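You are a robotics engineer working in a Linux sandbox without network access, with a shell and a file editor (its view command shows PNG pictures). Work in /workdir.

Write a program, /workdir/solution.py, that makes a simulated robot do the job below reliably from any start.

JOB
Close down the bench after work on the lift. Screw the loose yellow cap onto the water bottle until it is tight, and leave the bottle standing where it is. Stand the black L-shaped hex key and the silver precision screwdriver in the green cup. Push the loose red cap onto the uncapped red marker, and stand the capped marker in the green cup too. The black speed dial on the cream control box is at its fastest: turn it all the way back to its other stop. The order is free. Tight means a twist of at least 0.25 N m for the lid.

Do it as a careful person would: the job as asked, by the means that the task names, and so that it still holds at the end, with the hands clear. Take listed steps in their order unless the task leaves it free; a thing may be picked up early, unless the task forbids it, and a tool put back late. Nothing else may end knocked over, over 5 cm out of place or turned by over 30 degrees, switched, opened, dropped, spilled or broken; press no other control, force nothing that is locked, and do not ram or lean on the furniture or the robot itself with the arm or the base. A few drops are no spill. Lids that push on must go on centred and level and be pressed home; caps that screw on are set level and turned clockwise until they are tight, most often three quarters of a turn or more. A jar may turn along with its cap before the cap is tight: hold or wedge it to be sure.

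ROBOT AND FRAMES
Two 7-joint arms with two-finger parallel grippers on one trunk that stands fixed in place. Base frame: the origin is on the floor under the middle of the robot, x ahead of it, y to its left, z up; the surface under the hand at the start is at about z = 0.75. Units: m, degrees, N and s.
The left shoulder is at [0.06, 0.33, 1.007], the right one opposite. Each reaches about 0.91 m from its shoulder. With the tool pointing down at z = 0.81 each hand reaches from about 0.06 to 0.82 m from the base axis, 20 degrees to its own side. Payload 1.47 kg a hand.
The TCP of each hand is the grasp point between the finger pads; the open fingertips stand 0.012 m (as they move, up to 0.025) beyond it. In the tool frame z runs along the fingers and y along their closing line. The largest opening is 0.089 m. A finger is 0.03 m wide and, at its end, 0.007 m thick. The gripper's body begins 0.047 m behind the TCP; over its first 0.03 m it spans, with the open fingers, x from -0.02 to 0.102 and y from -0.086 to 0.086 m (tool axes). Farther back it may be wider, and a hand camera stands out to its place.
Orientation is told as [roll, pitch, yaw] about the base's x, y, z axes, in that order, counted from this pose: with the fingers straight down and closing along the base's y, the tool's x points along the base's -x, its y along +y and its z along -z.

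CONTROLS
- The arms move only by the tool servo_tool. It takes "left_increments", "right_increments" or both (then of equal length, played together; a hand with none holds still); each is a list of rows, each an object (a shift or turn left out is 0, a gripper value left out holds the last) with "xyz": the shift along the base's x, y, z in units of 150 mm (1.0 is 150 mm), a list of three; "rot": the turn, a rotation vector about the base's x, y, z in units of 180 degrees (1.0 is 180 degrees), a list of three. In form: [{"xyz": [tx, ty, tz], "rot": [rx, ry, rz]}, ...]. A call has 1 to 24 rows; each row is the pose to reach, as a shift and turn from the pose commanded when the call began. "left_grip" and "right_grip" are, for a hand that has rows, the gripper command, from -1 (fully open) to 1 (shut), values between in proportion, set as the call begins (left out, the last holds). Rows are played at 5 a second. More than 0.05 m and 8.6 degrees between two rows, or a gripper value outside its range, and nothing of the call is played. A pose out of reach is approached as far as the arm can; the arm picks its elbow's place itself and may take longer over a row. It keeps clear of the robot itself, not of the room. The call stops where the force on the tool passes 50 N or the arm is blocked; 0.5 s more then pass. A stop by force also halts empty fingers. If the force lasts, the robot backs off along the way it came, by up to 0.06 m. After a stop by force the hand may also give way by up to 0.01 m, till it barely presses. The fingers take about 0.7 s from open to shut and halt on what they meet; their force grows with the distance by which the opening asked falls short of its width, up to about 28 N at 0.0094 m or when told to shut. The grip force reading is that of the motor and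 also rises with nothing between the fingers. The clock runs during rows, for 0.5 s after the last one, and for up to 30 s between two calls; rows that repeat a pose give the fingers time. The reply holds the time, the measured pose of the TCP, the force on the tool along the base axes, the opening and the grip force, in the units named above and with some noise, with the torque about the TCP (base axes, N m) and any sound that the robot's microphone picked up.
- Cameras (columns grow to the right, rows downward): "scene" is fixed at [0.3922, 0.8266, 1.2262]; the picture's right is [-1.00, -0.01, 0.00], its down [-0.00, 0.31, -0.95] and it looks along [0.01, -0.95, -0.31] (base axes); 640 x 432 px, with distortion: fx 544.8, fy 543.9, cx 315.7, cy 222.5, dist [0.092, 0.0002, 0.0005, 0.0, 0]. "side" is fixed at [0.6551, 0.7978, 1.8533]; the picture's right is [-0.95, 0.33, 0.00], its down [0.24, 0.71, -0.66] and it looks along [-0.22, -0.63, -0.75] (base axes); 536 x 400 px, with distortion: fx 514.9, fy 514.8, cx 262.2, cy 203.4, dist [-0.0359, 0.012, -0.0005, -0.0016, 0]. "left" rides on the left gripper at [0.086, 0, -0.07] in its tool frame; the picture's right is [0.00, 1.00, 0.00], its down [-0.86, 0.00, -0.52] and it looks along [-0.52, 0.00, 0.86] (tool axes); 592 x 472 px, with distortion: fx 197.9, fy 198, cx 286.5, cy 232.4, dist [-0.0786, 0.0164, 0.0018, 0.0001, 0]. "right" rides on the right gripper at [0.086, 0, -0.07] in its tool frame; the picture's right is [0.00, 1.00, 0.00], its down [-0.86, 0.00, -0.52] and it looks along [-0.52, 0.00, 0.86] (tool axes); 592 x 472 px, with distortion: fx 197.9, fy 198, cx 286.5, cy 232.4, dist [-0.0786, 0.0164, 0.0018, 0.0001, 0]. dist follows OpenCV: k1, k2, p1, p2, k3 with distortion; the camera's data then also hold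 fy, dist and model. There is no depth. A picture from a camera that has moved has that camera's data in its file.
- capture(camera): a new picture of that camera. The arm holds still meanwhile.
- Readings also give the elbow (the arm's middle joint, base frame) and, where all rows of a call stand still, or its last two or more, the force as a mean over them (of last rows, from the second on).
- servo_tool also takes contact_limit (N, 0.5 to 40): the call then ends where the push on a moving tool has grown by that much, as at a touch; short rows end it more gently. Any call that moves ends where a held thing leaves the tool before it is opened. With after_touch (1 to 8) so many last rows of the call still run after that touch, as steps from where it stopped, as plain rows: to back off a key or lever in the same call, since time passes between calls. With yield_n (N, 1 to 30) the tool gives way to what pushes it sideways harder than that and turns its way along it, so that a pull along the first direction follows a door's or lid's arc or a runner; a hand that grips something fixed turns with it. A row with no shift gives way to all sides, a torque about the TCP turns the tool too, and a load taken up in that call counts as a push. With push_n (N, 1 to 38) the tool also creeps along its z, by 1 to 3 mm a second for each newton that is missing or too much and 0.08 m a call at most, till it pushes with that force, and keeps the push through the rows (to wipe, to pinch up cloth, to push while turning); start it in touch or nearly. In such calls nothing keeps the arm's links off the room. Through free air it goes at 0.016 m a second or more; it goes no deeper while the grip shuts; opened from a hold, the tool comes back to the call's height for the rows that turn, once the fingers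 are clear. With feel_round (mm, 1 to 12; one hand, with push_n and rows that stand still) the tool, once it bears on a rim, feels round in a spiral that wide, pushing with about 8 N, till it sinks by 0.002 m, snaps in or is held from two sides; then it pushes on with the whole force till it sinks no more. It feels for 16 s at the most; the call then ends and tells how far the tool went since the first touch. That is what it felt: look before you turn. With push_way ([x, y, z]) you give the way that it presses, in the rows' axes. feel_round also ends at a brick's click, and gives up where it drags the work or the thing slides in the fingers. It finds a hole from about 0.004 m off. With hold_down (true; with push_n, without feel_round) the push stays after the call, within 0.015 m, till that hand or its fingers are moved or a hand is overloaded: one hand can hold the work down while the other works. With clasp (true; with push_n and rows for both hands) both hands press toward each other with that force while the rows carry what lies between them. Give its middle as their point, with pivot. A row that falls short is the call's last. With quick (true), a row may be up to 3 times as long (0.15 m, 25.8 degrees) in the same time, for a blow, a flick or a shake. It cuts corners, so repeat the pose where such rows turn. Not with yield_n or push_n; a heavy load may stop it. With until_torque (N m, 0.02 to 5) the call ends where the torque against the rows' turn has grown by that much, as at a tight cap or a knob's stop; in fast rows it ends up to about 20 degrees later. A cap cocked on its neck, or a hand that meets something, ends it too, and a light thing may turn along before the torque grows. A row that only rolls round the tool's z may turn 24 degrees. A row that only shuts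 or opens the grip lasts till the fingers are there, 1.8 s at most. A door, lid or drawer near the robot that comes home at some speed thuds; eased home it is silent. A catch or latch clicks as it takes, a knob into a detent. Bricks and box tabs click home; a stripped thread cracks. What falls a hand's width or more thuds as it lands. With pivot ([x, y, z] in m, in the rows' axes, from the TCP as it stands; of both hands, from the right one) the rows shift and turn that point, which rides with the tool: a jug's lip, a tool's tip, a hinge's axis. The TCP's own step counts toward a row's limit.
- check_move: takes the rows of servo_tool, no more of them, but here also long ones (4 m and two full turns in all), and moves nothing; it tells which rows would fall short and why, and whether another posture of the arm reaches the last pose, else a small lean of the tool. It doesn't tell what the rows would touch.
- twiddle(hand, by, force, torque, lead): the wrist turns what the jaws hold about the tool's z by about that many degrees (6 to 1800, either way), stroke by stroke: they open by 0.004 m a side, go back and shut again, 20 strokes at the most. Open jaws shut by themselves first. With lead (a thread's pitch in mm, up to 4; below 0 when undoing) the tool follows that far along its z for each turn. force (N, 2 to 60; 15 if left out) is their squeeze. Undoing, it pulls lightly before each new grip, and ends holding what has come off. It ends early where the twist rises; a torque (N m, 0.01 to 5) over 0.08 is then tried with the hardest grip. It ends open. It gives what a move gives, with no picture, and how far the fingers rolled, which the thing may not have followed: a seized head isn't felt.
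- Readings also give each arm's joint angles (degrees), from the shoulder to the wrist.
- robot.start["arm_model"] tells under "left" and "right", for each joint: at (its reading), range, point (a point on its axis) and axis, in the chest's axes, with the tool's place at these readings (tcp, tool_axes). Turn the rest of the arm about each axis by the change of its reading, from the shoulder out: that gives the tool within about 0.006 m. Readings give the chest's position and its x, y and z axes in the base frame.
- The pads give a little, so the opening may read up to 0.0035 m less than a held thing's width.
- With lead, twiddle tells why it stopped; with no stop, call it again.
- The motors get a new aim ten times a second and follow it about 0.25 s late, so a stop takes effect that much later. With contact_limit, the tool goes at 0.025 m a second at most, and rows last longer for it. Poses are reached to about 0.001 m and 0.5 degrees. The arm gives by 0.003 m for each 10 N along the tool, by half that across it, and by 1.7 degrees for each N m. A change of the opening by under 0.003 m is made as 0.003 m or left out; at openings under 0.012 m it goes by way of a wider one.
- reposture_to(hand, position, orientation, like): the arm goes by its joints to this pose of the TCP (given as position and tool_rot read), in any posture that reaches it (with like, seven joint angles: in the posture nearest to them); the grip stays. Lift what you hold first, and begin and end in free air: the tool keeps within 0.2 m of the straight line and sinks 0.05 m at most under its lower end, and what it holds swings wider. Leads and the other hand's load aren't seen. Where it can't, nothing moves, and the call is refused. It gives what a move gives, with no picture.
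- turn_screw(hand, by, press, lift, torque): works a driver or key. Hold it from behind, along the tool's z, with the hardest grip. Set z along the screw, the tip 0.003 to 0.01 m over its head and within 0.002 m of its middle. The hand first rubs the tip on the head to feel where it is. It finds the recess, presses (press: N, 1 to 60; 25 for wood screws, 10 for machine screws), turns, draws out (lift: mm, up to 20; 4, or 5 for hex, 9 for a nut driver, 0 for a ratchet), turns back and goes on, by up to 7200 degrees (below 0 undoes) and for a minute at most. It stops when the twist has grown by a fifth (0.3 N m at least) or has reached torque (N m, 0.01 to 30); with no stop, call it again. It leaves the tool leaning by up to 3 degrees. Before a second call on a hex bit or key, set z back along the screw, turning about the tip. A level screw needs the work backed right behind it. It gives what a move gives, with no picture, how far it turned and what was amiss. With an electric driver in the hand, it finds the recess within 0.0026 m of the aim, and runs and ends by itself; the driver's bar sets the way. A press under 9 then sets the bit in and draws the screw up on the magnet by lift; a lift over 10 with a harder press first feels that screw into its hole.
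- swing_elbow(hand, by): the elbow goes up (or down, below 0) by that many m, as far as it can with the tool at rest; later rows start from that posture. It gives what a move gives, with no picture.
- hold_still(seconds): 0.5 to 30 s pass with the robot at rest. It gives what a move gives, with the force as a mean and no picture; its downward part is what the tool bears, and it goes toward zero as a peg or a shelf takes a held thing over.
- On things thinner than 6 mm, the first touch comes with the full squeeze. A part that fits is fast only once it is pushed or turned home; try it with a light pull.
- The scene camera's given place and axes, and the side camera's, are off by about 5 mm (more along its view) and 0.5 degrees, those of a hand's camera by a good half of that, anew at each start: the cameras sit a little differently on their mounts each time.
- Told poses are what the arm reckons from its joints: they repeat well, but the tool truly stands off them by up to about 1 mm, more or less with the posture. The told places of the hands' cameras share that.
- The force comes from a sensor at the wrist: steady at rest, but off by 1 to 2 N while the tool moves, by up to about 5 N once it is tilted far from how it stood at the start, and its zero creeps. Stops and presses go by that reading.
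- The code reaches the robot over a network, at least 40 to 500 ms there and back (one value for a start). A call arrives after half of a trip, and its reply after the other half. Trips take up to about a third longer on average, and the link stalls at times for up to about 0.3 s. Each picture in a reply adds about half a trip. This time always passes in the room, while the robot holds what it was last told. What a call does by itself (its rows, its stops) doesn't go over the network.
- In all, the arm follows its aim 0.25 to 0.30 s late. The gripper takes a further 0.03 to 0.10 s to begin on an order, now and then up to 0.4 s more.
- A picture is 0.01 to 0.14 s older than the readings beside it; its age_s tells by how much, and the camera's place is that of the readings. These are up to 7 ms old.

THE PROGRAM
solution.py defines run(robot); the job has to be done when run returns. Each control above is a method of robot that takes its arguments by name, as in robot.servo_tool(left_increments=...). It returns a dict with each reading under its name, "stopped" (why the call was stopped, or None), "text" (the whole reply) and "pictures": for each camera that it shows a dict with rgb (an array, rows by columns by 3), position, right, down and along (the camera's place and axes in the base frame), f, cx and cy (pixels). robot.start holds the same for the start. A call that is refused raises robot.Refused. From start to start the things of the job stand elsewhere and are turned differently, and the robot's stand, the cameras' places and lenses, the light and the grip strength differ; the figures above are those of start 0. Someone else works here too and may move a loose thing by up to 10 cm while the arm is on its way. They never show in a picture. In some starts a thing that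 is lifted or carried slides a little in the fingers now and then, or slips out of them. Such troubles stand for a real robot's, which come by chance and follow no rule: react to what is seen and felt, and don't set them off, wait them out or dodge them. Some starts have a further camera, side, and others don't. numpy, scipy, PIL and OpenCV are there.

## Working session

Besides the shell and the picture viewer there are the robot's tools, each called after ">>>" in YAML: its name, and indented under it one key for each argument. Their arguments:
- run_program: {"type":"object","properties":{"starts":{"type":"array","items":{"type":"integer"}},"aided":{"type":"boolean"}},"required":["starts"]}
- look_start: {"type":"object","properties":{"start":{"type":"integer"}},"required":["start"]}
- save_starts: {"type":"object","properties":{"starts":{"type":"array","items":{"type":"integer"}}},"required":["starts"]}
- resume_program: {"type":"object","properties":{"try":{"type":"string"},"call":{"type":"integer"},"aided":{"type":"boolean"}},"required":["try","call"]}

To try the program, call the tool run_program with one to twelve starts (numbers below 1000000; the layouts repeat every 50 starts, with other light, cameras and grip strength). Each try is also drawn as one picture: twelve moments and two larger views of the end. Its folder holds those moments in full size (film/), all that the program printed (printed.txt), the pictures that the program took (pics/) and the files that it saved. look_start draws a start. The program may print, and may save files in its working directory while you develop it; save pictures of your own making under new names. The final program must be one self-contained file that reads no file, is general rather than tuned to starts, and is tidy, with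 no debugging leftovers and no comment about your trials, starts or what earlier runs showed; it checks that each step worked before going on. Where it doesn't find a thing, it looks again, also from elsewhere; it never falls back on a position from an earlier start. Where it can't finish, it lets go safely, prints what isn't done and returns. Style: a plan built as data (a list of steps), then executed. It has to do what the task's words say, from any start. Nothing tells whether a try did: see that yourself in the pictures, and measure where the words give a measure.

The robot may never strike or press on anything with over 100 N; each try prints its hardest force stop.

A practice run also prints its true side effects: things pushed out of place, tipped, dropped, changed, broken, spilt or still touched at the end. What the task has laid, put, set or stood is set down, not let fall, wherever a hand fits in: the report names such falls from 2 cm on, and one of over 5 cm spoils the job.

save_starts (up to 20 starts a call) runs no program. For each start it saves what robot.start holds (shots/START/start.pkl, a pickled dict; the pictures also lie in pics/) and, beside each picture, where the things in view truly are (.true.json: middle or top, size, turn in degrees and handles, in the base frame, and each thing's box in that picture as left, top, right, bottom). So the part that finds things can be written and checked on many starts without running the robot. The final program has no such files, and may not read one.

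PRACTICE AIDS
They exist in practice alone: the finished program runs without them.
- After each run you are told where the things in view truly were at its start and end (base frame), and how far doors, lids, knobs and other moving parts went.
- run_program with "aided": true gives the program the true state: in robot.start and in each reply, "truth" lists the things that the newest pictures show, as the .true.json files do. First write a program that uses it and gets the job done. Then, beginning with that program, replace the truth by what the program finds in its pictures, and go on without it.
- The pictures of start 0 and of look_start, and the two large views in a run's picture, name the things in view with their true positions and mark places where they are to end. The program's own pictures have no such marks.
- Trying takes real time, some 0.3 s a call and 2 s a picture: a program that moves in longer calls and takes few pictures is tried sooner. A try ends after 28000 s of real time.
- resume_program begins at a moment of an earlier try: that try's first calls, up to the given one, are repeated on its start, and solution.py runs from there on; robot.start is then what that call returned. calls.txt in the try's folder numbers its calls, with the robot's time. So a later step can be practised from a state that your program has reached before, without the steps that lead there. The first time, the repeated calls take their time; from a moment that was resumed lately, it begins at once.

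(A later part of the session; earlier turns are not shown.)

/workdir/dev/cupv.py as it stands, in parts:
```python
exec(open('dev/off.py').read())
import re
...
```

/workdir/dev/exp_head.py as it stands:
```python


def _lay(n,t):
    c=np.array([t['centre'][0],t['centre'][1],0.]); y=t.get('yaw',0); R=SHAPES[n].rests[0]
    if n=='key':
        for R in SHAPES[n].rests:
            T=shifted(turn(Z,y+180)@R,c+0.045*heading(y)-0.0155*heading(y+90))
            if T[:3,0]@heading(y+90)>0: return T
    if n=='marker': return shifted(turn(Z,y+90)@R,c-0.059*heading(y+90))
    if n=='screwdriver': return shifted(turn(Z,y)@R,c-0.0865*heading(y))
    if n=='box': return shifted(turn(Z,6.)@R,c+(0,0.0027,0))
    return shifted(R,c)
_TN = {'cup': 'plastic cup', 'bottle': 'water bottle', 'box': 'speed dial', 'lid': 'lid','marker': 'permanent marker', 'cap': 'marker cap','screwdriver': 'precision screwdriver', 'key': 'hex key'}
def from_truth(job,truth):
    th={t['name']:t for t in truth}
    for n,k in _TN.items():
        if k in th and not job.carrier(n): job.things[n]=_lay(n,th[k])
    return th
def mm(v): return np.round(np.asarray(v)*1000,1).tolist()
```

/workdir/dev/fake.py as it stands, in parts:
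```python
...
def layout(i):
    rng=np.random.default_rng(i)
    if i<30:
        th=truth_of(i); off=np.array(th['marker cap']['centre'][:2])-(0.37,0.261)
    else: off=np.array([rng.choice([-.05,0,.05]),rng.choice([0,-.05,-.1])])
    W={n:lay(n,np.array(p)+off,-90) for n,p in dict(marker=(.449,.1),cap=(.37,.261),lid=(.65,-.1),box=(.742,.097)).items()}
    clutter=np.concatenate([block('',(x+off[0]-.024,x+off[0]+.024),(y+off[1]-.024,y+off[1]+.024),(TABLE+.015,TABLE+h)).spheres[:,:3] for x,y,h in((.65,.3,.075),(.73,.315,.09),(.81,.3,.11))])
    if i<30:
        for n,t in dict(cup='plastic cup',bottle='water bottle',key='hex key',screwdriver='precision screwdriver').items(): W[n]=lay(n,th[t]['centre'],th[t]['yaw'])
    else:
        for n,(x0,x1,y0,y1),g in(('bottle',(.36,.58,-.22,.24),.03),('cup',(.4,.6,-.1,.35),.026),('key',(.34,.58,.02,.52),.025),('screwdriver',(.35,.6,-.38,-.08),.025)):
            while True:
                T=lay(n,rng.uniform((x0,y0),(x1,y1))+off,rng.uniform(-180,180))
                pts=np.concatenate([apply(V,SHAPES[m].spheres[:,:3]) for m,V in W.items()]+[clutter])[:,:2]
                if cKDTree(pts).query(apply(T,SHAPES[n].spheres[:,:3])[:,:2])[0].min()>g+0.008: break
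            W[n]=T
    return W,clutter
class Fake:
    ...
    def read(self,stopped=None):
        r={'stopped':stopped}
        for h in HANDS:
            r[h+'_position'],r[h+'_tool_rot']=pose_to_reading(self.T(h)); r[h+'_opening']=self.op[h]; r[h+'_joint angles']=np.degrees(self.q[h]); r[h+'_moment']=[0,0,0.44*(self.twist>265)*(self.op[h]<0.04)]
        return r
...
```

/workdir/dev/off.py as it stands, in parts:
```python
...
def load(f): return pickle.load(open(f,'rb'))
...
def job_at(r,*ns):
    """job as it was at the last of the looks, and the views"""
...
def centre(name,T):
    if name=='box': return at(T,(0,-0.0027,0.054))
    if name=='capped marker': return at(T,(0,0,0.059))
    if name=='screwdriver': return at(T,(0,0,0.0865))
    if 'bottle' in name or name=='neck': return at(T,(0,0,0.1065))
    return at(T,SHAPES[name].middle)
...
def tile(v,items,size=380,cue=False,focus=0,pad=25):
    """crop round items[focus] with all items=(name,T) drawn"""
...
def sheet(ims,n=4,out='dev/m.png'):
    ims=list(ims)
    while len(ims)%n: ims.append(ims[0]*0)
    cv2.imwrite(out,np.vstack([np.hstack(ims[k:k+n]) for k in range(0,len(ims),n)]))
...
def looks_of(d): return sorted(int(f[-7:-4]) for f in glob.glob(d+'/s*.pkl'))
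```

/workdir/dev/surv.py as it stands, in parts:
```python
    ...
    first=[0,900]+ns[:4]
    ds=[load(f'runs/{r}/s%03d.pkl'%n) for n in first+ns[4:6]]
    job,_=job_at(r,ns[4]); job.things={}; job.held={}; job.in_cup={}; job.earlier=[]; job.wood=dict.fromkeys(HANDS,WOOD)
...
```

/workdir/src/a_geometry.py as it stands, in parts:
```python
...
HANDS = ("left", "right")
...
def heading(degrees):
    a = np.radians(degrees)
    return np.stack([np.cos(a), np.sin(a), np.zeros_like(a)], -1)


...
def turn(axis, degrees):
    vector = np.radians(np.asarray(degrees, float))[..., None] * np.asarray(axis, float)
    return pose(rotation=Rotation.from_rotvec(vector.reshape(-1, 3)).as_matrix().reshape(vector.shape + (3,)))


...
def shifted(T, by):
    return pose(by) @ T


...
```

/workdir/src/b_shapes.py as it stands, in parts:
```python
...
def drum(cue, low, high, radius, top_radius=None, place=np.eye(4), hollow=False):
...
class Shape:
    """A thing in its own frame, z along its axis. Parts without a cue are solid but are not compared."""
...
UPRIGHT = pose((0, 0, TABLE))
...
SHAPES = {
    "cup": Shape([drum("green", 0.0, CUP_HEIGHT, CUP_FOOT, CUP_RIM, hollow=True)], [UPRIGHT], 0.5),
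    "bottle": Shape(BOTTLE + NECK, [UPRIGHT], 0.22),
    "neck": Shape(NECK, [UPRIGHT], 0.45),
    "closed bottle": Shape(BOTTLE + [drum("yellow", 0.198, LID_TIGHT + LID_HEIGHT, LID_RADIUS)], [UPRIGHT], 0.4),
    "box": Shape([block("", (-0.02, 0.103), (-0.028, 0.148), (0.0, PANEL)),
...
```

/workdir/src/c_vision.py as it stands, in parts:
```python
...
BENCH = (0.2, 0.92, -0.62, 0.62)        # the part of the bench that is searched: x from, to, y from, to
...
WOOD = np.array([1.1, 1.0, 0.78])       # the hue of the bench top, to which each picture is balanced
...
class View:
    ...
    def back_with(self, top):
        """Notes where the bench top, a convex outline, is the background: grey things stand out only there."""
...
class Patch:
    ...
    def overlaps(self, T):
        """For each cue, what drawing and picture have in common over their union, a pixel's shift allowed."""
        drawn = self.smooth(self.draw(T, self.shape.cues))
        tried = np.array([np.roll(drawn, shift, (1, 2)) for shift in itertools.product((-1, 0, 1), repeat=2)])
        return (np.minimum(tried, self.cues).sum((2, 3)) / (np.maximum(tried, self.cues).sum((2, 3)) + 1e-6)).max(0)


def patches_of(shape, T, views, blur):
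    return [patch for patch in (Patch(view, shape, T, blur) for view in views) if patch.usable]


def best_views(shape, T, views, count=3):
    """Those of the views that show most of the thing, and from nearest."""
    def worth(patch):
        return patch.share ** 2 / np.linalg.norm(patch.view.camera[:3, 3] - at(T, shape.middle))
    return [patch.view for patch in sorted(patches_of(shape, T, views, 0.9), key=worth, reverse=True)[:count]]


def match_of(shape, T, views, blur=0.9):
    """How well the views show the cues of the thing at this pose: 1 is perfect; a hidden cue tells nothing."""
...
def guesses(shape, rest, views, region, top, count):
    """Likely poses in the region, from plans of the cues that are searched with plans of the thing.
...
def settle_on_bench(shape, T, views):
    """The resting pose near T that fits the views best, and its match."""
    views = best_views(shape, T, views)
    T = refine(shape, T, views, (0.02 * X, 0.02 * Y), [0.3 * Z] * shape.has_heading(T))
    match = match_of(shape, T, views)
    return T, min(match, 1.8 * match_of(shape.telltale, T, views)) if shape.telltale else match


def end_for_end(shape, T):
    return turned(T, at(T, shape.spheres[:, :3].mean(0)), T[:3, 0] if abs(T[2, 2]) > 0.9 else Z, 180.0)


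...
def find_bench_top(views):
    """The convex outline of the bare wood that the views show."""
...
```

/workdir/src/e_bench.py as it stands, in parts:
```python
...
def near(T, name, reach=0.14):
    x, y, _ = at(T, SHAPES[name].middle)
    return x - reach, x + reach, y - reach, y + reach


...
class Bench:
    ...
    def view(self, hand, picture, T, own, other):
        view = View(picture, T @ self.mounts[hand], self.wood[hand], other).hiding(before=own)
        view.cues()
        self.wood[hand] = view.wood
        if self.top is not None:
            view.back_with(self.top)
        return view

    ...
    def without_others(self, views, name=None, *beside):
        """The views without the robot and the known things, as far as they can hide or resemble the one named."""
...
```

```bash
cd /workdir && cat > dev/t5.py <<'EOF'
exec(open('dev/off.py').read())
ims=[]
for r in sys.argv[1:]:
    ns=[n for n in looks_of('runs/'+r) if n not in (0,900)]
    first=[0,900]+ns[:4]
    ds=[load(f'runs/{r}/s%03d.pkl'%n) for n in first]
    job,_=job_at(r,ns[4]); things=dict(job.things); things.pop('screwdriver'); things.pop('key'); job.things=things; job.held={}; job.in_cup={}; job.earlier=[]; job.wood=dict.fromkeys(HANDS,WOOD)
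    job.truth={}
    for d in ds: job.truth.update(d['truth'])
    job.top=None; views=[job.view(*d['stance']) for d in ds]
    job.top=find_bench_top(job.without_others(views))
    for v in views: v.back_with(job.top)
    name='screwdriver'; shape=SHAPES[name]; vs=job.without_others(views,name)
    starts=guesses(shape,shape.rests[0],vs,BENCH,job.top,8)
    print(r,job.truth.get('precision screwdriver'))
    for T in starts:
        T2,m=settle_on_bench(shape,T,vs); T3,m3=settle_on_bench(shape,end_for_end(shape,T2),vs)
        print(mm(centre(name,T)),'%.2f'%match_of(shape,T,best_views(shape,T,vs),1.5),mm(centre(name,T2)),'%.2f %.2f'%(m,m3),[round(float(p.shares.min()),2) for p in patches_of(shape,T2,vs,0.9)],[round(float(p.overlaps(T2).min()),2) for p in patches_of(shape,T2,vs,0.9)])
        if m>0.55:
            for v in best_views(shape,T2,vs)[:2]: ims+= [tile(v,[(name,T2)],300),tile(v,[(name,T2)],300,cue=True)]
sheet(ims,4)
EOF
python dev/t5.py 029_start23 029_start24
```

```text
029_start23 {'name': 'precision screwdriver', 'centre': [0.628, -0.282, 0.759], 'size': [0.166, 0.018, 0.018], 'yaw': -30.0, 'tilt': 1, 'foot_top_z': [0.748, 0.769]}
[628.0, -284.3, 758.5] 0.72 [628.6, -284.3, 758.5] 0.69 0.62 [0.78, 0.82, 0.96, 0.92, 1.0] [0.65, 0.66, 0.64, 0.7, 0.72]
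[592.0, -263.3, 758.5] 0.69 [595.2, -264.7, 758.5] 0.65 0.68 [0.78, 0.82, 0.94, 0.9, 0.98] [0.61, 0.61, 0.62, 0.65, 0.68]
[581.0, -602.5, 758.5] 0.59 [578.5, -606.5, 758.5] 0.71 0.63 [0.45, 0.55, 0.66] [0.77, 0.68, 0.69]
[541.5, -602.5, 758.5] 0.61 [538.3, -609.1, 758.5] 0.73 0.51 [0.41, 0.57, 0.62] [0.79, 0.65, 0.77]
[613.5, -602.5, 758.5] 0.49 [587.9, -606.0, 758.5] 0.67 0.63 [0.49, 0.57, 0.71] [0.73, 0.67, 0.63]
[655.5, -299.3, 758.5] 0.55 [628.9, -284.1, 758.5] 0.69 0.63 [0.78, 0.81, 0.96, 0.92, 1.0] [0.65, 0.66, 0.64, 0.7, 0.72]
[564.5, -248.3, 758.5] 0.59 [594.8, -264.3, 758.5] 0.65 0.68 [0.78, 0.82, 0.94, 0.91, 0.98] [0.61, 0.61, 0.62, 0.65, 0.68]
[643.5, -597.0, 758.5] 0.38 [619.1, -600.4, 758.5] 0.47 0.56 [0.62, 0.75, 0.82] [0.55, 0.48, 0.41]
029_start24 {'name': 'precision screwdriver', 'centre': [0.312, -0.297, 0.759], 'size': [0.166, 0.018, 0.018], 'yaw': -90.0, 'tilt': 1, 'foot_top_z': [0.748, 0.769]}
[573.5, -602.0, 758.5] 0.45 [566.1, -603.8, 758.5] 0.48 0.38 [0.72, 0.67] [0.52, 0.43]
[491.5, -597.0, 758.5] 0.50 [491.7, -601.0, 758.5] 0.53 0.59 [0.83, 0.23, 0.71] [0.49, 0.72, 0.51]
[528.5, -600.0, 758.5] 0.49 [526.3, -605.2, 758.5] 0.59 0.58 [0.62, 0.14, 0.55] [0.59, 0.55, 0.6]
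[603.5, -599.5, 758.5] 0.30 [593.0, -599.9, 758.5] 0.34 0.27 [0.83, 0.84] [0.41, 0.27]
[328.4, -211.6, 758.5] 0.36 [316.5, -266.5, 758.5] 0.60 0.59 [0.37, 0.71, 0.61, 0.14, 0.42] [0.63, 0.56, 0.65, 0.6, 0.61]
[462.5, 435.0, 758.5] 0.26 [458.6, 434.8, 758.5] 0.27 0.27 [0.88, 0.79, 1.0, 0.8, 1.0, 0.52] [0.27, 0.23, 0.28, 0.16, 0.25, 0.1]
[422.5, 397.5, 758.5] 0.28 [423.3, 401.2, 758.5] 0.28 0.26 [0.88, 0.8, 0.99, 0.83, 1.0, 0.5] [0.27, 0.24, 0.3, 0.16, 0.27, 0.12]
[865.9, 204.1, 758.5] 0.34 [863.0, 208.1, 758.5] 0.36 0.28 [0.6, 0.75, 0.12] [0.27, 0.47, 0.06]
```

View /workdir/dev/m.png

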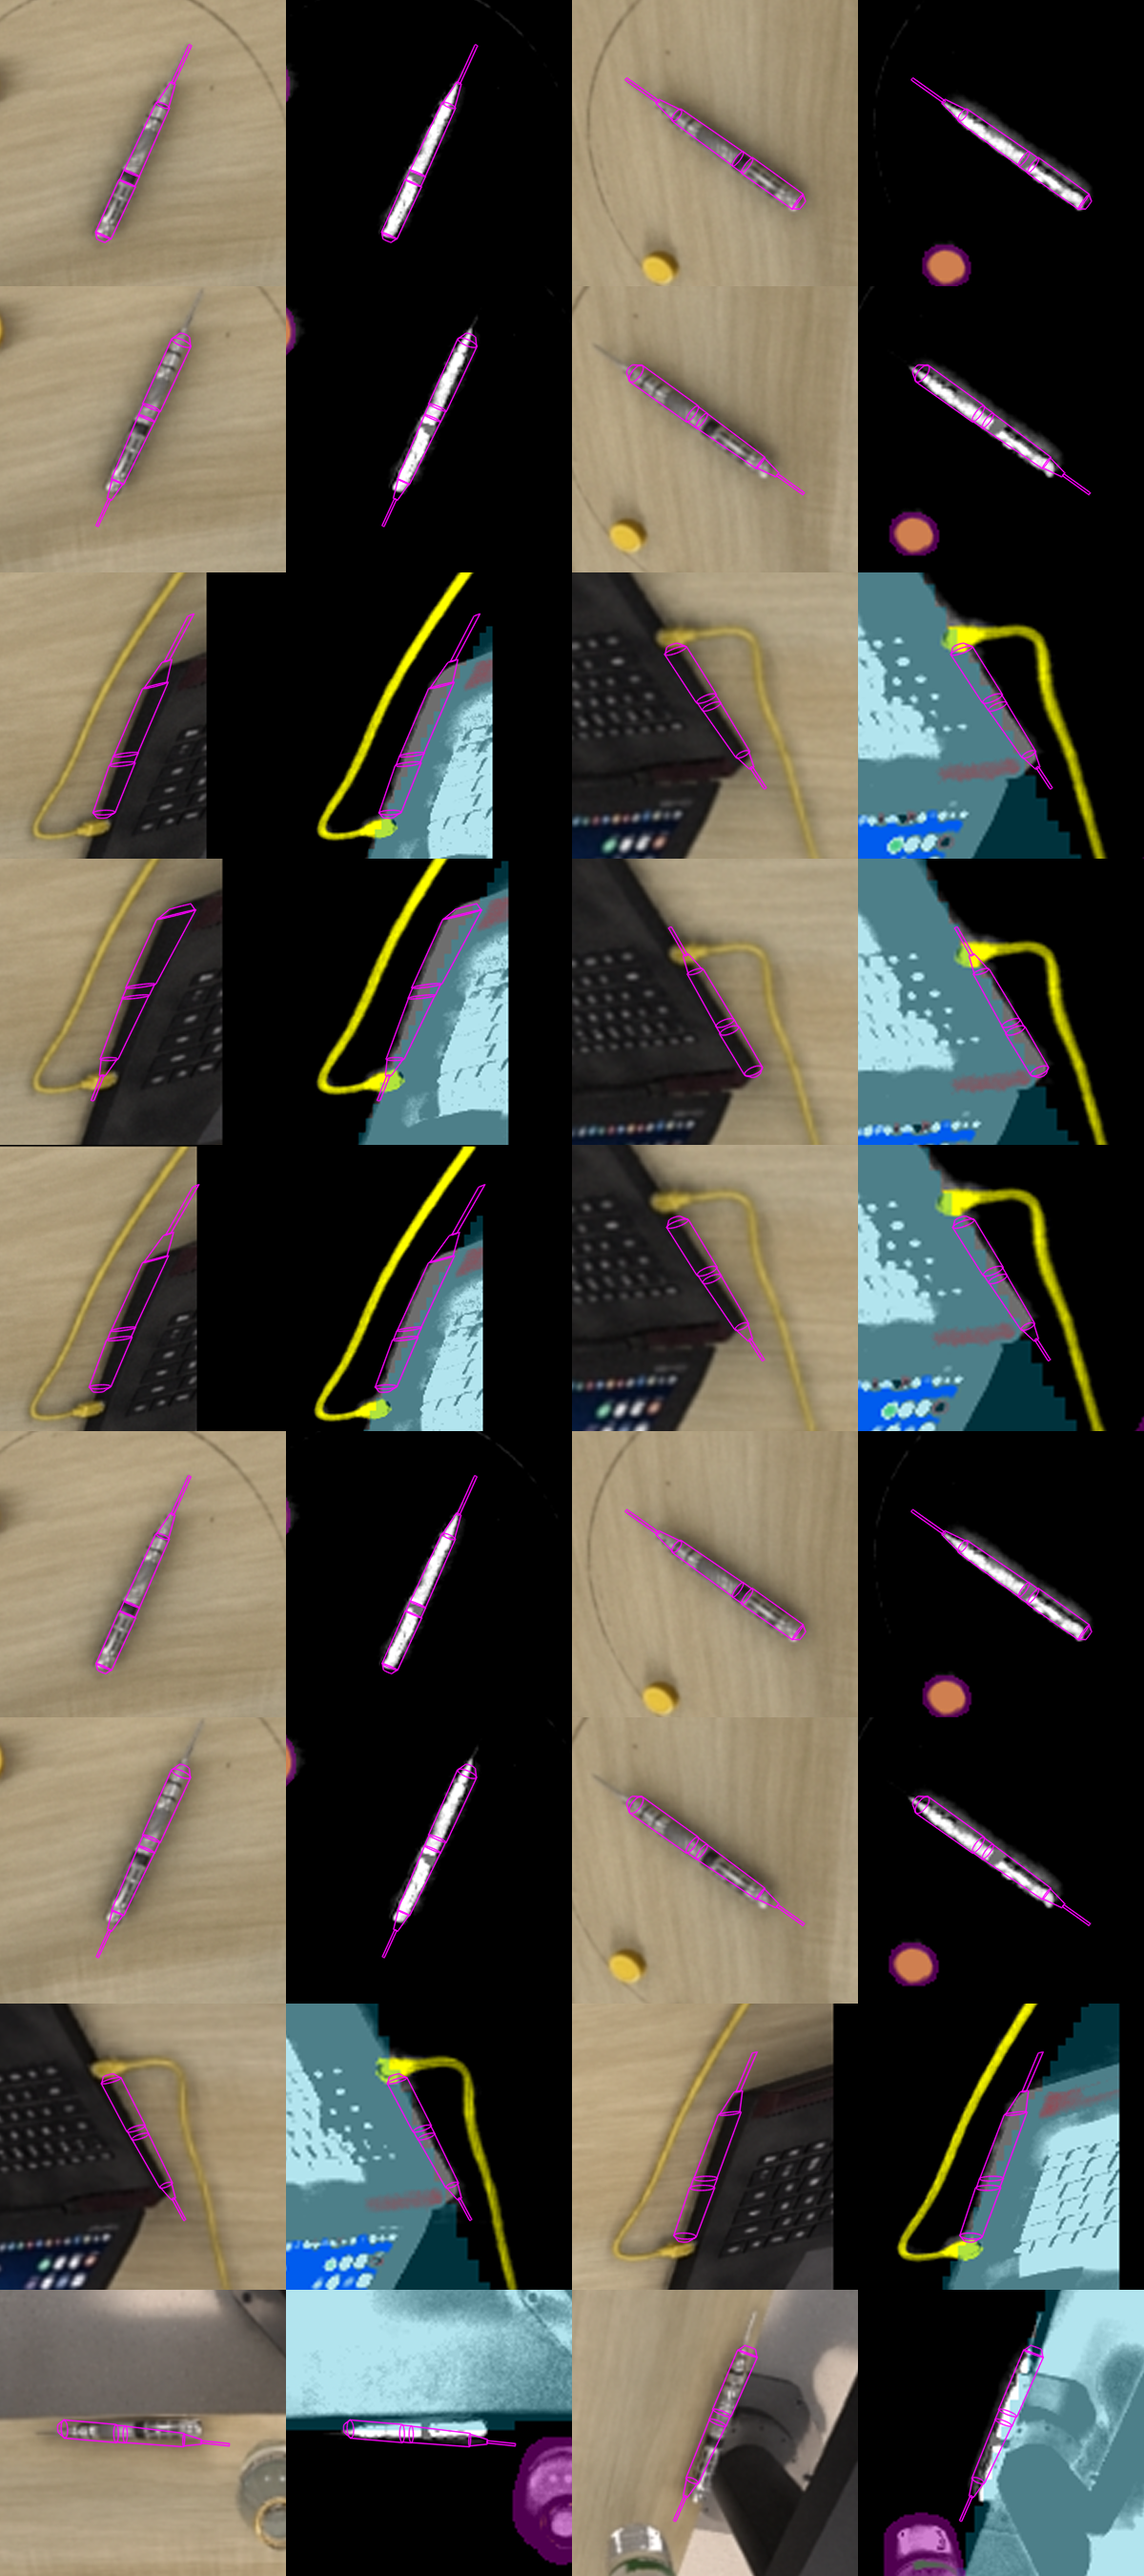

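```bash
cd /workdir && grep -n "in cup" runs/029_start23/log.txt | cut -c1-150 | tail -8; cat > dev/t6.py <<'EOF'
exec(open('dev/off.py').read())
r='029_start24'; ims=[]
ns=[n for n in looks_of('runs/'+r) if n not in (0,900)]; print(ns[:22])
for n in (42,46,50,54):
    job,vs=job_at(r,n); name='lid'; shape=SHAPES[name]; vs=job.without_others(vs,name); t=job.truth['lid']
    U=shifted(UPRIGHT,np.r_[t['centre'][:2],0]); U,m=settle_on_bench(shape,U,vs); L,ml=settle_on_bench(shape,job.things['lid'],vs)
    print(n,'%.2f %.2f'%(m,ml), [mm(g[:3,3]) for g in guesses(shape,UPRIGHT,vs,near(L,name),job.top,8)])
    ims+=[tile(vs[0],[(name,U),(name,L)],300),tile(vs[0],[(name,U)],300,cue=True)]
first=[0,900]+ns[:4]
job,vs=job_at(r,*first)
for v in vs:
    if patches_of(shape,U,[v],1.6):
        p=patches_of(shape,U,[v],1.6)[0]; print(p.shares,p.overlaps(U)); ims+=[tile(v,[(name,U)],300,pad=60)]
sheet(ims,4)
EOF
python dev/t6.py
```

```text
104:268   464  in cup key sure -0.05 at [545.0, 206.0, 802.0] err [-288.6, 423.8, 799.6] tilt 6/180
105:268   464  in cup key sure -0.24 at [543.0, 219.0, 797.0] err [-290.9, 436.6, 794.9] tilt 16/180
129:346   600  in cup key sure 0.07 at [548.0, 237.0, 802.0] err [-285.6, 454.8, 799.6] tilt 5/180
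130:346   600  in cup key sure -0.25 at [545.0, 236.0, 801.0] err [-288.6, 453.5, 799.1] tilt 2/180
196:443   771   in cup capped marker sure 0.82 at [552.0, 210.0, 812.0] err [0.4, 0.5, -1.0] tilt 0/0
207:485   846  in cup capped marker sure 0.81 at [551.0, 208.0, 812.0] err [-1.1, -2.3, -0.7] tilt 3/0
208:485   846  in cup key sure 0.26 at [544.0, 222.0, 797.0] err [-290.1, 439.7, 794.5] tilt 27/180
209:485   846  in cup key sure 0.25 at [546.0, 225.0, 797.0] err [-287.8, 443.1, 795.1] tilt 14/180
[4, 8, 11, 14, 19, 22, 33, 37, 42, 46, 50, 54, 57, 61, 66, 74, 80, 83, 95, 98, 104, 109]
42 0.97 0.78 [[570.9, -333.0, 750.0]]
46 0.97 0.75 [[566.6, -329.2, 750.0]]
50 0.95 0.88 [[570.7, -332.3, 750.0]]
54 0.96 0.93 [[566.6, -329.3, 750.0]]
[0.64991713] [0.]
[0.59088601] [0.]
[0.69857281] [0.]
[0.54672902] [0.]
[0.63393008] [0.]
[0.5528711] [0.]
```

View /workdir/dev/m.png

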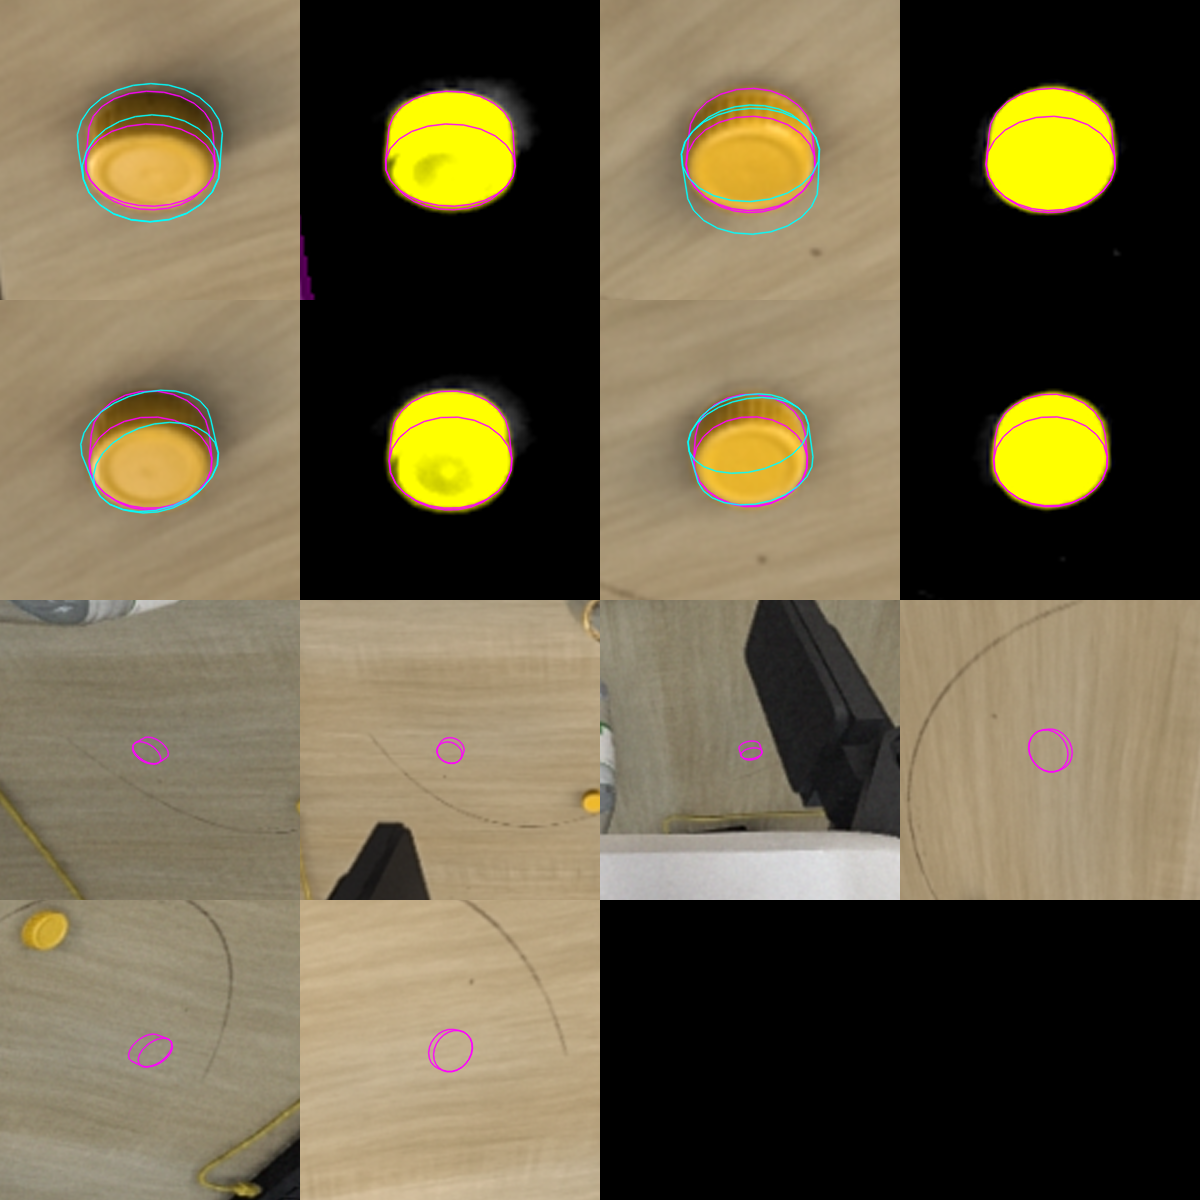

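```bash
cd /workdir && ls runs | tr '\n' ' ' && cat > dev/t7.py <<'EOF'
exec(open('dev/off.py').read())
name='screwdriver'; shape=SHAPES[name]
tell=Shape([drum("pale",0.005,0.12,0.007)],[])
def true_pose(t): return shifted(turn(Z,t['yaw'])@shape.rests[0],np.r_[t['centre'][:2],0]-0.0865*heading(t['yaw']))
for d in sorted(glob.glob('runs/*')):
    r=d[5:]
    if r[:3]<'026' or not glob.glob(d+'/s900.pkl') or r[:3]=='028': continue
    ns=[n for n in looks_of(d) if n not in (0,900)]
    job,vs=job_at(r,0,900,*ns[:5]); vs=vs[:6]; t=job.truth.get('precision screwdriver')
    if not t: continue
    T0=true_pose(t); job.things[name]=T0; vs=job.without_others(vs,name)
    T,m=settle_on_bench(shape,T0,vs); F,f=settle_on_bench(shape,end_for_end(shape,T),vs)
    out='%-12s survey %.2f flip %+.2f pale %.2f |'%(r,m,f-m,match_of(tell,T,best_views(shape,T,vs)))
    for l in open(d+'/log.txt'):
        if 'refit screwdriver at' in l:
            n=int(l.split()[0])
            if n not in ns: continue
            job,vs=job_at(r,n); t=job.truth.get('precision screwdriver')
            if not t or t['centre'][2]>0.77: continue
            T0=true_pose(t); job.things[name]=T0; vs=job.without_others(vs,name)
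            T,m=settle_on_bench(shape,T0,vs); F,f=settle_on_bench(shape,end_for_end(shape,T),vs)
            out+=' %.2f %+.2f p%.2f;'%(m,f-m,match_of(tell,T,vs))
    print(out[:150],flush=True)
EOF
python dev/t7.py
```

```text
003_start0 004_start0 005_start0 006_start0 007_start0 008_start0 009_start0 010_start0 011_start0 012_start0 013_start0 014_start1 014_start2 014_start3 014_start4 015_start10 015_start11 015_start12 015_start5 015_start6 015_start7 015_start8 015_start9 016_start0 017_start0 017_start1 018_start0 018_start2 019_start2 020_start2 020_start3 020_start4 020_start5 021_start2 022_start2 022_start5 022_start6 022_start7 022_start8 022_start9 023_start9 024_start9 025_start2 026_start1 026_start11 026_start13 026_start6 026_start7 026_start8 027_start10 027_start12 027_start14 027_start15 027_start16 027_start17 027_start18 027_start19 027_start20 027_start21 028_start0 029_start22 029_start23 029_start24 029_start25 029_start26 029_start27 029_start28 029_start29 026_start1   survey 0.84 flip -0.11 pale 0.69 | 0.90 -0.14 p0.78; 0.88 -0.11 p0.77;
026_start11  survey 0.74 flip -0.07 pale 0.64 | 0.88 -0.16 p0.80; 0.87 -0.15 p0.78;
026_start13  survey 0.67 flip -0.05 pale 0.62 | 0.84 -0.10 p0.84; 0.85 -0.12 p0.83;
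026_start6   survey 0.69 flip -0.07 pale 0.54 | 0.85 -0.12 p0.77; 0.86 -0.14 p0.75;
026_start7   survey 0.72 flip -0.04 pale 0.72 | 0.83 -0.07 p0.79; 0.80 -0.09 p0.76;
026_start8   survey 0.73 flip -0.07 pale 0.61 | 0.88 -0.13 p0.80; 0.86 -0.14 p0.77;
027_start10  survey 0.78 flip -0.09 pale 0.59 | 0.86 -0.13 p0.72; 0.82 -0.14 p0.68;
027_start12  survey 0.69 flip -0.03 pale 0.69 | 0.82 -0.06 p0.74; 0.85 -0.09 p0.76;
027_start14  survey 0.74 flip -0.08 pale 0.70 | 0.79 -0.06 p0.81; 0.78 -0.09 p0.79;
027_start15  survey 0.81 flip -0.07 pale 0.64 | 0.84 -0.12 p0.72; 0.83 -0.14 p0.72; 0.81 -0.10 p0.72; 0.83 -0.13 p0.71; 0.85 -0.10 p0.72; 0.85 -0.13 p
027_start16  survey 0.70 flip -0.04 pale 0.60 | 0.82 -0.04 p0.75; 0.83 -0.06 p0.74;
027_start17  survey 0.75 flip -0.07 pale 0.62 | 0.83 -0.14 p0.70; 0.79 -0.03 p0.76; 0.78 -0.10 p0.70; 0.77 -0.15 p0.70;
027_start18  survey 0.74 flip -0.05 pale 0.61 | 0.75 -0.04 p0.65; 0.75 -0.02 p0.68;
027_start19  survey 0.73 flip -0.05 pale 0.68 | 0.78 -0.07 p0.77; 0.83 -0.11 p0.78;
027_start20  survey 0.77 flip +0.00 pale 0.72 | 0.81 -0.08 p0.69; 0.76 -0.09 p0.67;
027_start21  survey 0.65 flip -0.03 pale 0.66 | 0.84 -0.15 p0.83; 0.85 -0.16 p0.81;
029_start22  survey 0.77 flip -0.06 pale 0.77 | 0.87 -0.14 p0.81; 0.85 -0.13 p0.81;
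029_start23  survey 0.69 flip -0.06 pale 0.61 |
029_start24  survey 0.61 flip +0.00 pale 0.40 |
029_start25  survey 0.68 flip -0.07 pale 0.65 | 0.74 -0.11 p0.79; 0.74 -0.09 p0.77; 0.76 -0.10 p0.79; 0.73 -0.08 p0.77;
029_start26  survey 0.72 flip -0.05 pale 0.68 | 0.84 -0.15 p0.72; 0.85 -0.14 p0.73;
029_start27  survey 0.74 flip -0.05 pale 0.69 | 0.78 -0.08 p0.74; 0.85 -0.12 p0.77;
029_start28  survey 0.78 flip -0.07 pale 0.63 | 0.86 -0.12 p0.73; 0.87 -0.16 p0.75;
029_start29  survey 0.71 flip -0.03 pale 0.68 | 0.76 -0.12 p0.75; 0.78 -0.11 p0.73;
```

```bash
cd /workdir && python - <<'EOF'
s=open('dev/t7.py').read()
s=s.replace('tell=Shape([drum("pale",0.005,0.12,0.007)],[])','tell=Shape([drum("pale",0.002,0.0555,0.0075),drum("pale",0.0645,0.1215,0.007,0.006),drum("pale",0.1215,0.1385,0.0055,0.0022)],[])')
s=s.replace("pale %.2f |'%(r,m,f-m,match_of(tell,T,best_views(shape,T,vs)))","pale %.2f %+.2f |'%(r,m,f-m,match_of(tell,T,best_views(shape,T,vs)),match_of(tell,F,best_views(shape,T,vs))-match_of(tell,T,best_views(shape,T,vs)))")
s=s.replace("p%.2f;'%(m,f-m,match_of(tell,T,vs))","p%.2f %+.2f;'%(m,f-m,match_of(tell,T,vs),match_of(tell,F,vs)-match_of(tell,T,vs))")
open('dev/t7.py','w').write(s)
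EOF
python dev/t7.py
```

```text
026_start1   survey 0.84 flip -0.11 pale 0.73 -0.07 | 0.90 -0.14 p0.84 -0.16; 0.88 -0.11 p0.83 -0.14;
026_start11  survey 0.74 flip -0.07 pale 0.64 -0.04 | 0.88 -0.16 p0.84 -0.20; 0.87 -0.15 p0.82 -0.17;
026_start13  survey 0.67 flip -0.05 pale 0.62 -0.04 | 0.84 -0.10 p0.83 -0.10; 0.85 -0.12 p0.83 -0.10;
026_start6   survey 0.69 flip -0.07 pale 0.54 -0.05 | 0.85 -0.12 p0.82 -0.17; 0.86 -0.14 p0.79 -0.13;
026_start7   survey 0.72 flip -0.04 pale 0.73 -0.08 | 0.83 -0.07 p0.83 -0.14; 0.80 -0.09 p0.80 -0.15;
026_start8   survey 0.73 flip -0.07 pale 0.61 -0.06 | 0.88 -0.13 p0.85 -0.16; 0.86 -0.14 p0.82 -0.17;
027_start10  survey 0.78 flip -0.09 pale 0.62 -0.07 | 0.86 -0.13 p0.75 -0.15; 0.82 -0.14 p0.73 -0.16;
027_start12  survey 0.69 flip -0.03 pale 0.69 -0.07 | 0.82 -0.06 p0.80 -0.14; 0.85 -0.09 p0.81 -0.14;
027_start14  survey 0.74 flip -0.08 pale 0.71 -0.06 | 0.79 -0.06 p0.84 -0.16; 0.78 -0.09 p0.80 -0.16;
027_start15  survey 0.81 flip -0.07 pale 0.66 -0.06 | 0.84 -0.12 p0.75 -0.13; 0.83 -0.14 p0.76 -0.15; 0.81 -0.10 p0.75 -0.12; 0.83 -0.13 p0.75 -0.13; 
027_start16  survey 0.70 flip -0.04 pale 0.63 -0.06 | 0.82 -0.04 p0.79 -0.11; 0.83 -0.06 p0.78 -0.12;
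027_start17  survey 0.75 flip -0.07 pale 0.64 -0.03 | 0.83 -0.14 p0.75 -0.16; 0.79 -0.03 p0.76 -0.08; 0.78 -0.10 p0.73 -0.14; 0.77 -0.15 p0.73 -0.18;
027_start18  survey 0.74 flip -0.05 pale 0.63 -0.06 | 0.75 -0.04 p0.70 -0.10; 0.75 -0.02 p0.71 -0.10;
027_start19  survey 0.73 flip -0.05 pale 0.69 -0.05 | 0.78 -0.07 p0.81 -0.12; 0.83 -0.11 p0.79 -0.12;
027_start20  survey 0.77 flip +0.00 pale 0.74 -0.06 | 0.81 -0.08 p0.71 -0.14; 0.76 -0.09 p0.70 -0.16;
027_start21  survey 0.65 flip -0.03 pale 0.64 -0.02 | 0.84 -0.15 p0.85 -0.18; 0.85 -0.16 p0.83 -0.17;
029_start22  survey 0.77 flip -0.06 pale 0.77 -0.07 | 0.87 -0.14 p0.81 -0.15; 0.85 -0.13 p0.80 -0.14;
029_start23  survey 0.69 flip -0.06 pale 0.64 -0.08 |
029_start24  survey 0.61 flip +0.00 pale 0.43 +0.06 |
029_start25  survey 0.68 flip -0.07 pale 0.66 -0.07 | 0.74 -0.11 p0.80 -0.18; 0.74 -0.09 p0.79 -0.20; 0.76 -0.10 p0.80 -0.17; 0.73 -0.08 p0.77 -0.17;
029_start26  survey 0.72 flip -0.05 pale 0.68 -0.05 | 0.84 -0.15 p0.75 -0.17; 0.85 -0.14 p0.76 -0.17;
029_start27  survey 0.74 flip -0.05 pale 0.72 -0.10 | 0.78 -0.08 p0.78 -0.16; 0.85 -0.12 p0.80 -0.17;
029_start28  survey 0.78 flip -0.07 pale 0.64 -0.05 | 0.86 -0.12 p0.77 -0.14; 0.87 -0.16 p0.77 -0.17;
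029_start29  survey 0.71 flip -0.03 pale 0.66 -0.04 | 0.76 -0.12 p0.79 -0.20; 0.78 -0.11 p0.76 -0.14;
```

```bash
cd /workdir && cat > dev/t8.py <<'EOF'
exec(open('dev/off.py').read())
name='key'; shape=SHAPES[name]; tell=shape.telltale
for d in sorted(glob.glob('runs/*')):
    r=d[5:]
    if r[:3]<'026' or not glob.glob(d+'/s900.pkl') or r[:3]=='028': continue
    ns=[n for n in looks_of(d) if n not in (0,900)]
    job,vs=job_at(r,0,900,*ns[:5]); vs=vs[:6]
    if name not in job.things: continue
    T0=job.things[name]; vs=job.without_others(vs,name); bv=best_views(shape,T0,vs)
    out='%-12s survey %.2f t%.2f |'%(r,match_of(shape,T0,bv),match_of(tell,T0,bv))
    fs=[]
    for rest in shape.rests:
        for G in guesses(shape,rest,vs,BENCH,job.top,6):
            if np.linalg.norm(centre(name,G)-centre(name,T0))>0.07:
                T,m=settle_on_bench(shape,G,vs); bv=best_views(shape,T,vs); fs.append((round(match_of(shape,T,bv),2),round(match_of(tell,T,bv),2)))
    out+=' false '+str(max(fs,key=sum,default=None))+' |'
    for l in open(d+'/log.txt'):
        if 'refit key at' in l:
            n=int(l.split()[0])
            if n not in ns: continue
            job,vs=job_at(r,n)
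            if name not in job.things: continue
            vs=job.without_others(vs,name); T,m=settle_on_bench(shape,job.things[name],vs)
            out+=' %.2f t%.2f;'%(match_of(shape,T,vs),match_of(tell,T,vs))
    print(out[:150],flush=True)
EOF
python dev/t8.py
```

```text
026_start1   survey 0.82 t0.80 | false (0.49, 0.3) | 0.80 t0.86; 0.80 t0.93; 0.82 t0.87; 0.85 t0.85; 0.82 t0.91;
026_start11  survey 0.79 t0.80 | false (0.47, 0.46) | 0.87 t0.86; 0.88 t0.94; 0.81 t0.87; 0.84 t0.80; 0.80 t0.84;
026_start13  survey 0.71 t0.68 | false (0.58, 0.3) | 0.81 t0.78; 0.82 t0.69; 0.86 t0.84; 0.81 t0.77; 0.79 t0.67;
026_start6   survey 0.77 t0.73 | false (0.55, 0.3) | 0.84 t0.80; 0.84 t0.83; 0.86 t0.66; 0.86 t0.75; 0.85 t0.77;
026_start7   survey 0.75 t0.74 | false (0.5, 0.14) | 0.82 t0.78; 0.84 t0.79;
026_start8   survey 0.80 t0.83 | false (0.51, 0.3) | 0.90 t0.87; 0.89 t0.86;
027_start10  survey 0.77 t0.72 | false (0.44, 0.29) | 0.79 t0.75; 0.82 t0.72;
027_start12  survey 0.79 t0.81 | false (0.42, 0.57) | 0.86 t0.80; 0.89 t0.84; 0.89 t0.85; 0.89 t0.86;
027_start14  survey 0.77 t0.76 | false (0.6, 0.3) | 0.76 t0.79; 0.75 t0.70;
027_start15  survey 0.73 t0.74 | false (0.5, 0.3) | 0.82 t0.81; 0.80 t0.76;
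027_start16  survey 0.78 t0.80 | false (0.54, 0.3) | 0.81 t0.77; 0.83 t0.68;
027_start17  survey 0.82 t0.73 | false (0.44, 0.08) | 0.83 t0.82; 0.80 t0.61;
027_start18  survey 0.75 t0.77 | false (0.56, 0.3) | 0.83 t0.72; 0.83 t0.66;
027_start19  survey 0.80 t0.80 | false (0.56, 0.3) | 0.85 t0.75; 0.85 t0.56;
027_start20  survey 0.82 t0.80 | false (0.58, 0.3) | 0.85 t0.83; 0.87 t0.85;
027_start21  survey 0.80 t0.81 | false (0.53, 0.3) | 0.81 t0.74; 0.81 t0.57;
029_start22  survey 0.76 t0.70 | false (0.55, 0.3) | 0.84 t0.79; 0.84 t0.79; 0.84 t0.77; 0.81 t0.71;
029_start23  survey 0.78 t0.75 | false None | 0.88 t0.89; 0.83 t0.54;
029_start24  survey 0.85 t0.76 | false (0.37, 0.53) | 0.80 t0.70; 0.81 t0.74; 0.82 t0.73; 0.82 t0.72;
029_start25  survey 0.78 t0.80 | false (0.51, 0.3) | 0.82 t0.75; 0.83 t0.79; 0.86 t0.83; 0.85 t0.89;
029_start26  survey 0.78 t0.72 | false (0.51, 0.3) | 0.80 t0.78; 0.81 t0.71;
029_start27  survey 0.70 t0.53 | false (0.55, 0.07) | 0.91 t0.92; 0.86 t0.90;
029_start28  survey 0.79 t0.76 | false (0.6, 0.46) | 0.76 t0.74; 0.78 t0.66; 0.82 t0.82; 0.79 t0.81; 0.76 t0.84; 0.74 t0.58; 0.80 t0.72; 0.79 t0.68; 0
029_start29  survey 0.81 t0.83 | false (0.51, 0.12) | 0.80 t0.77; 0.81 t0.84;
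```

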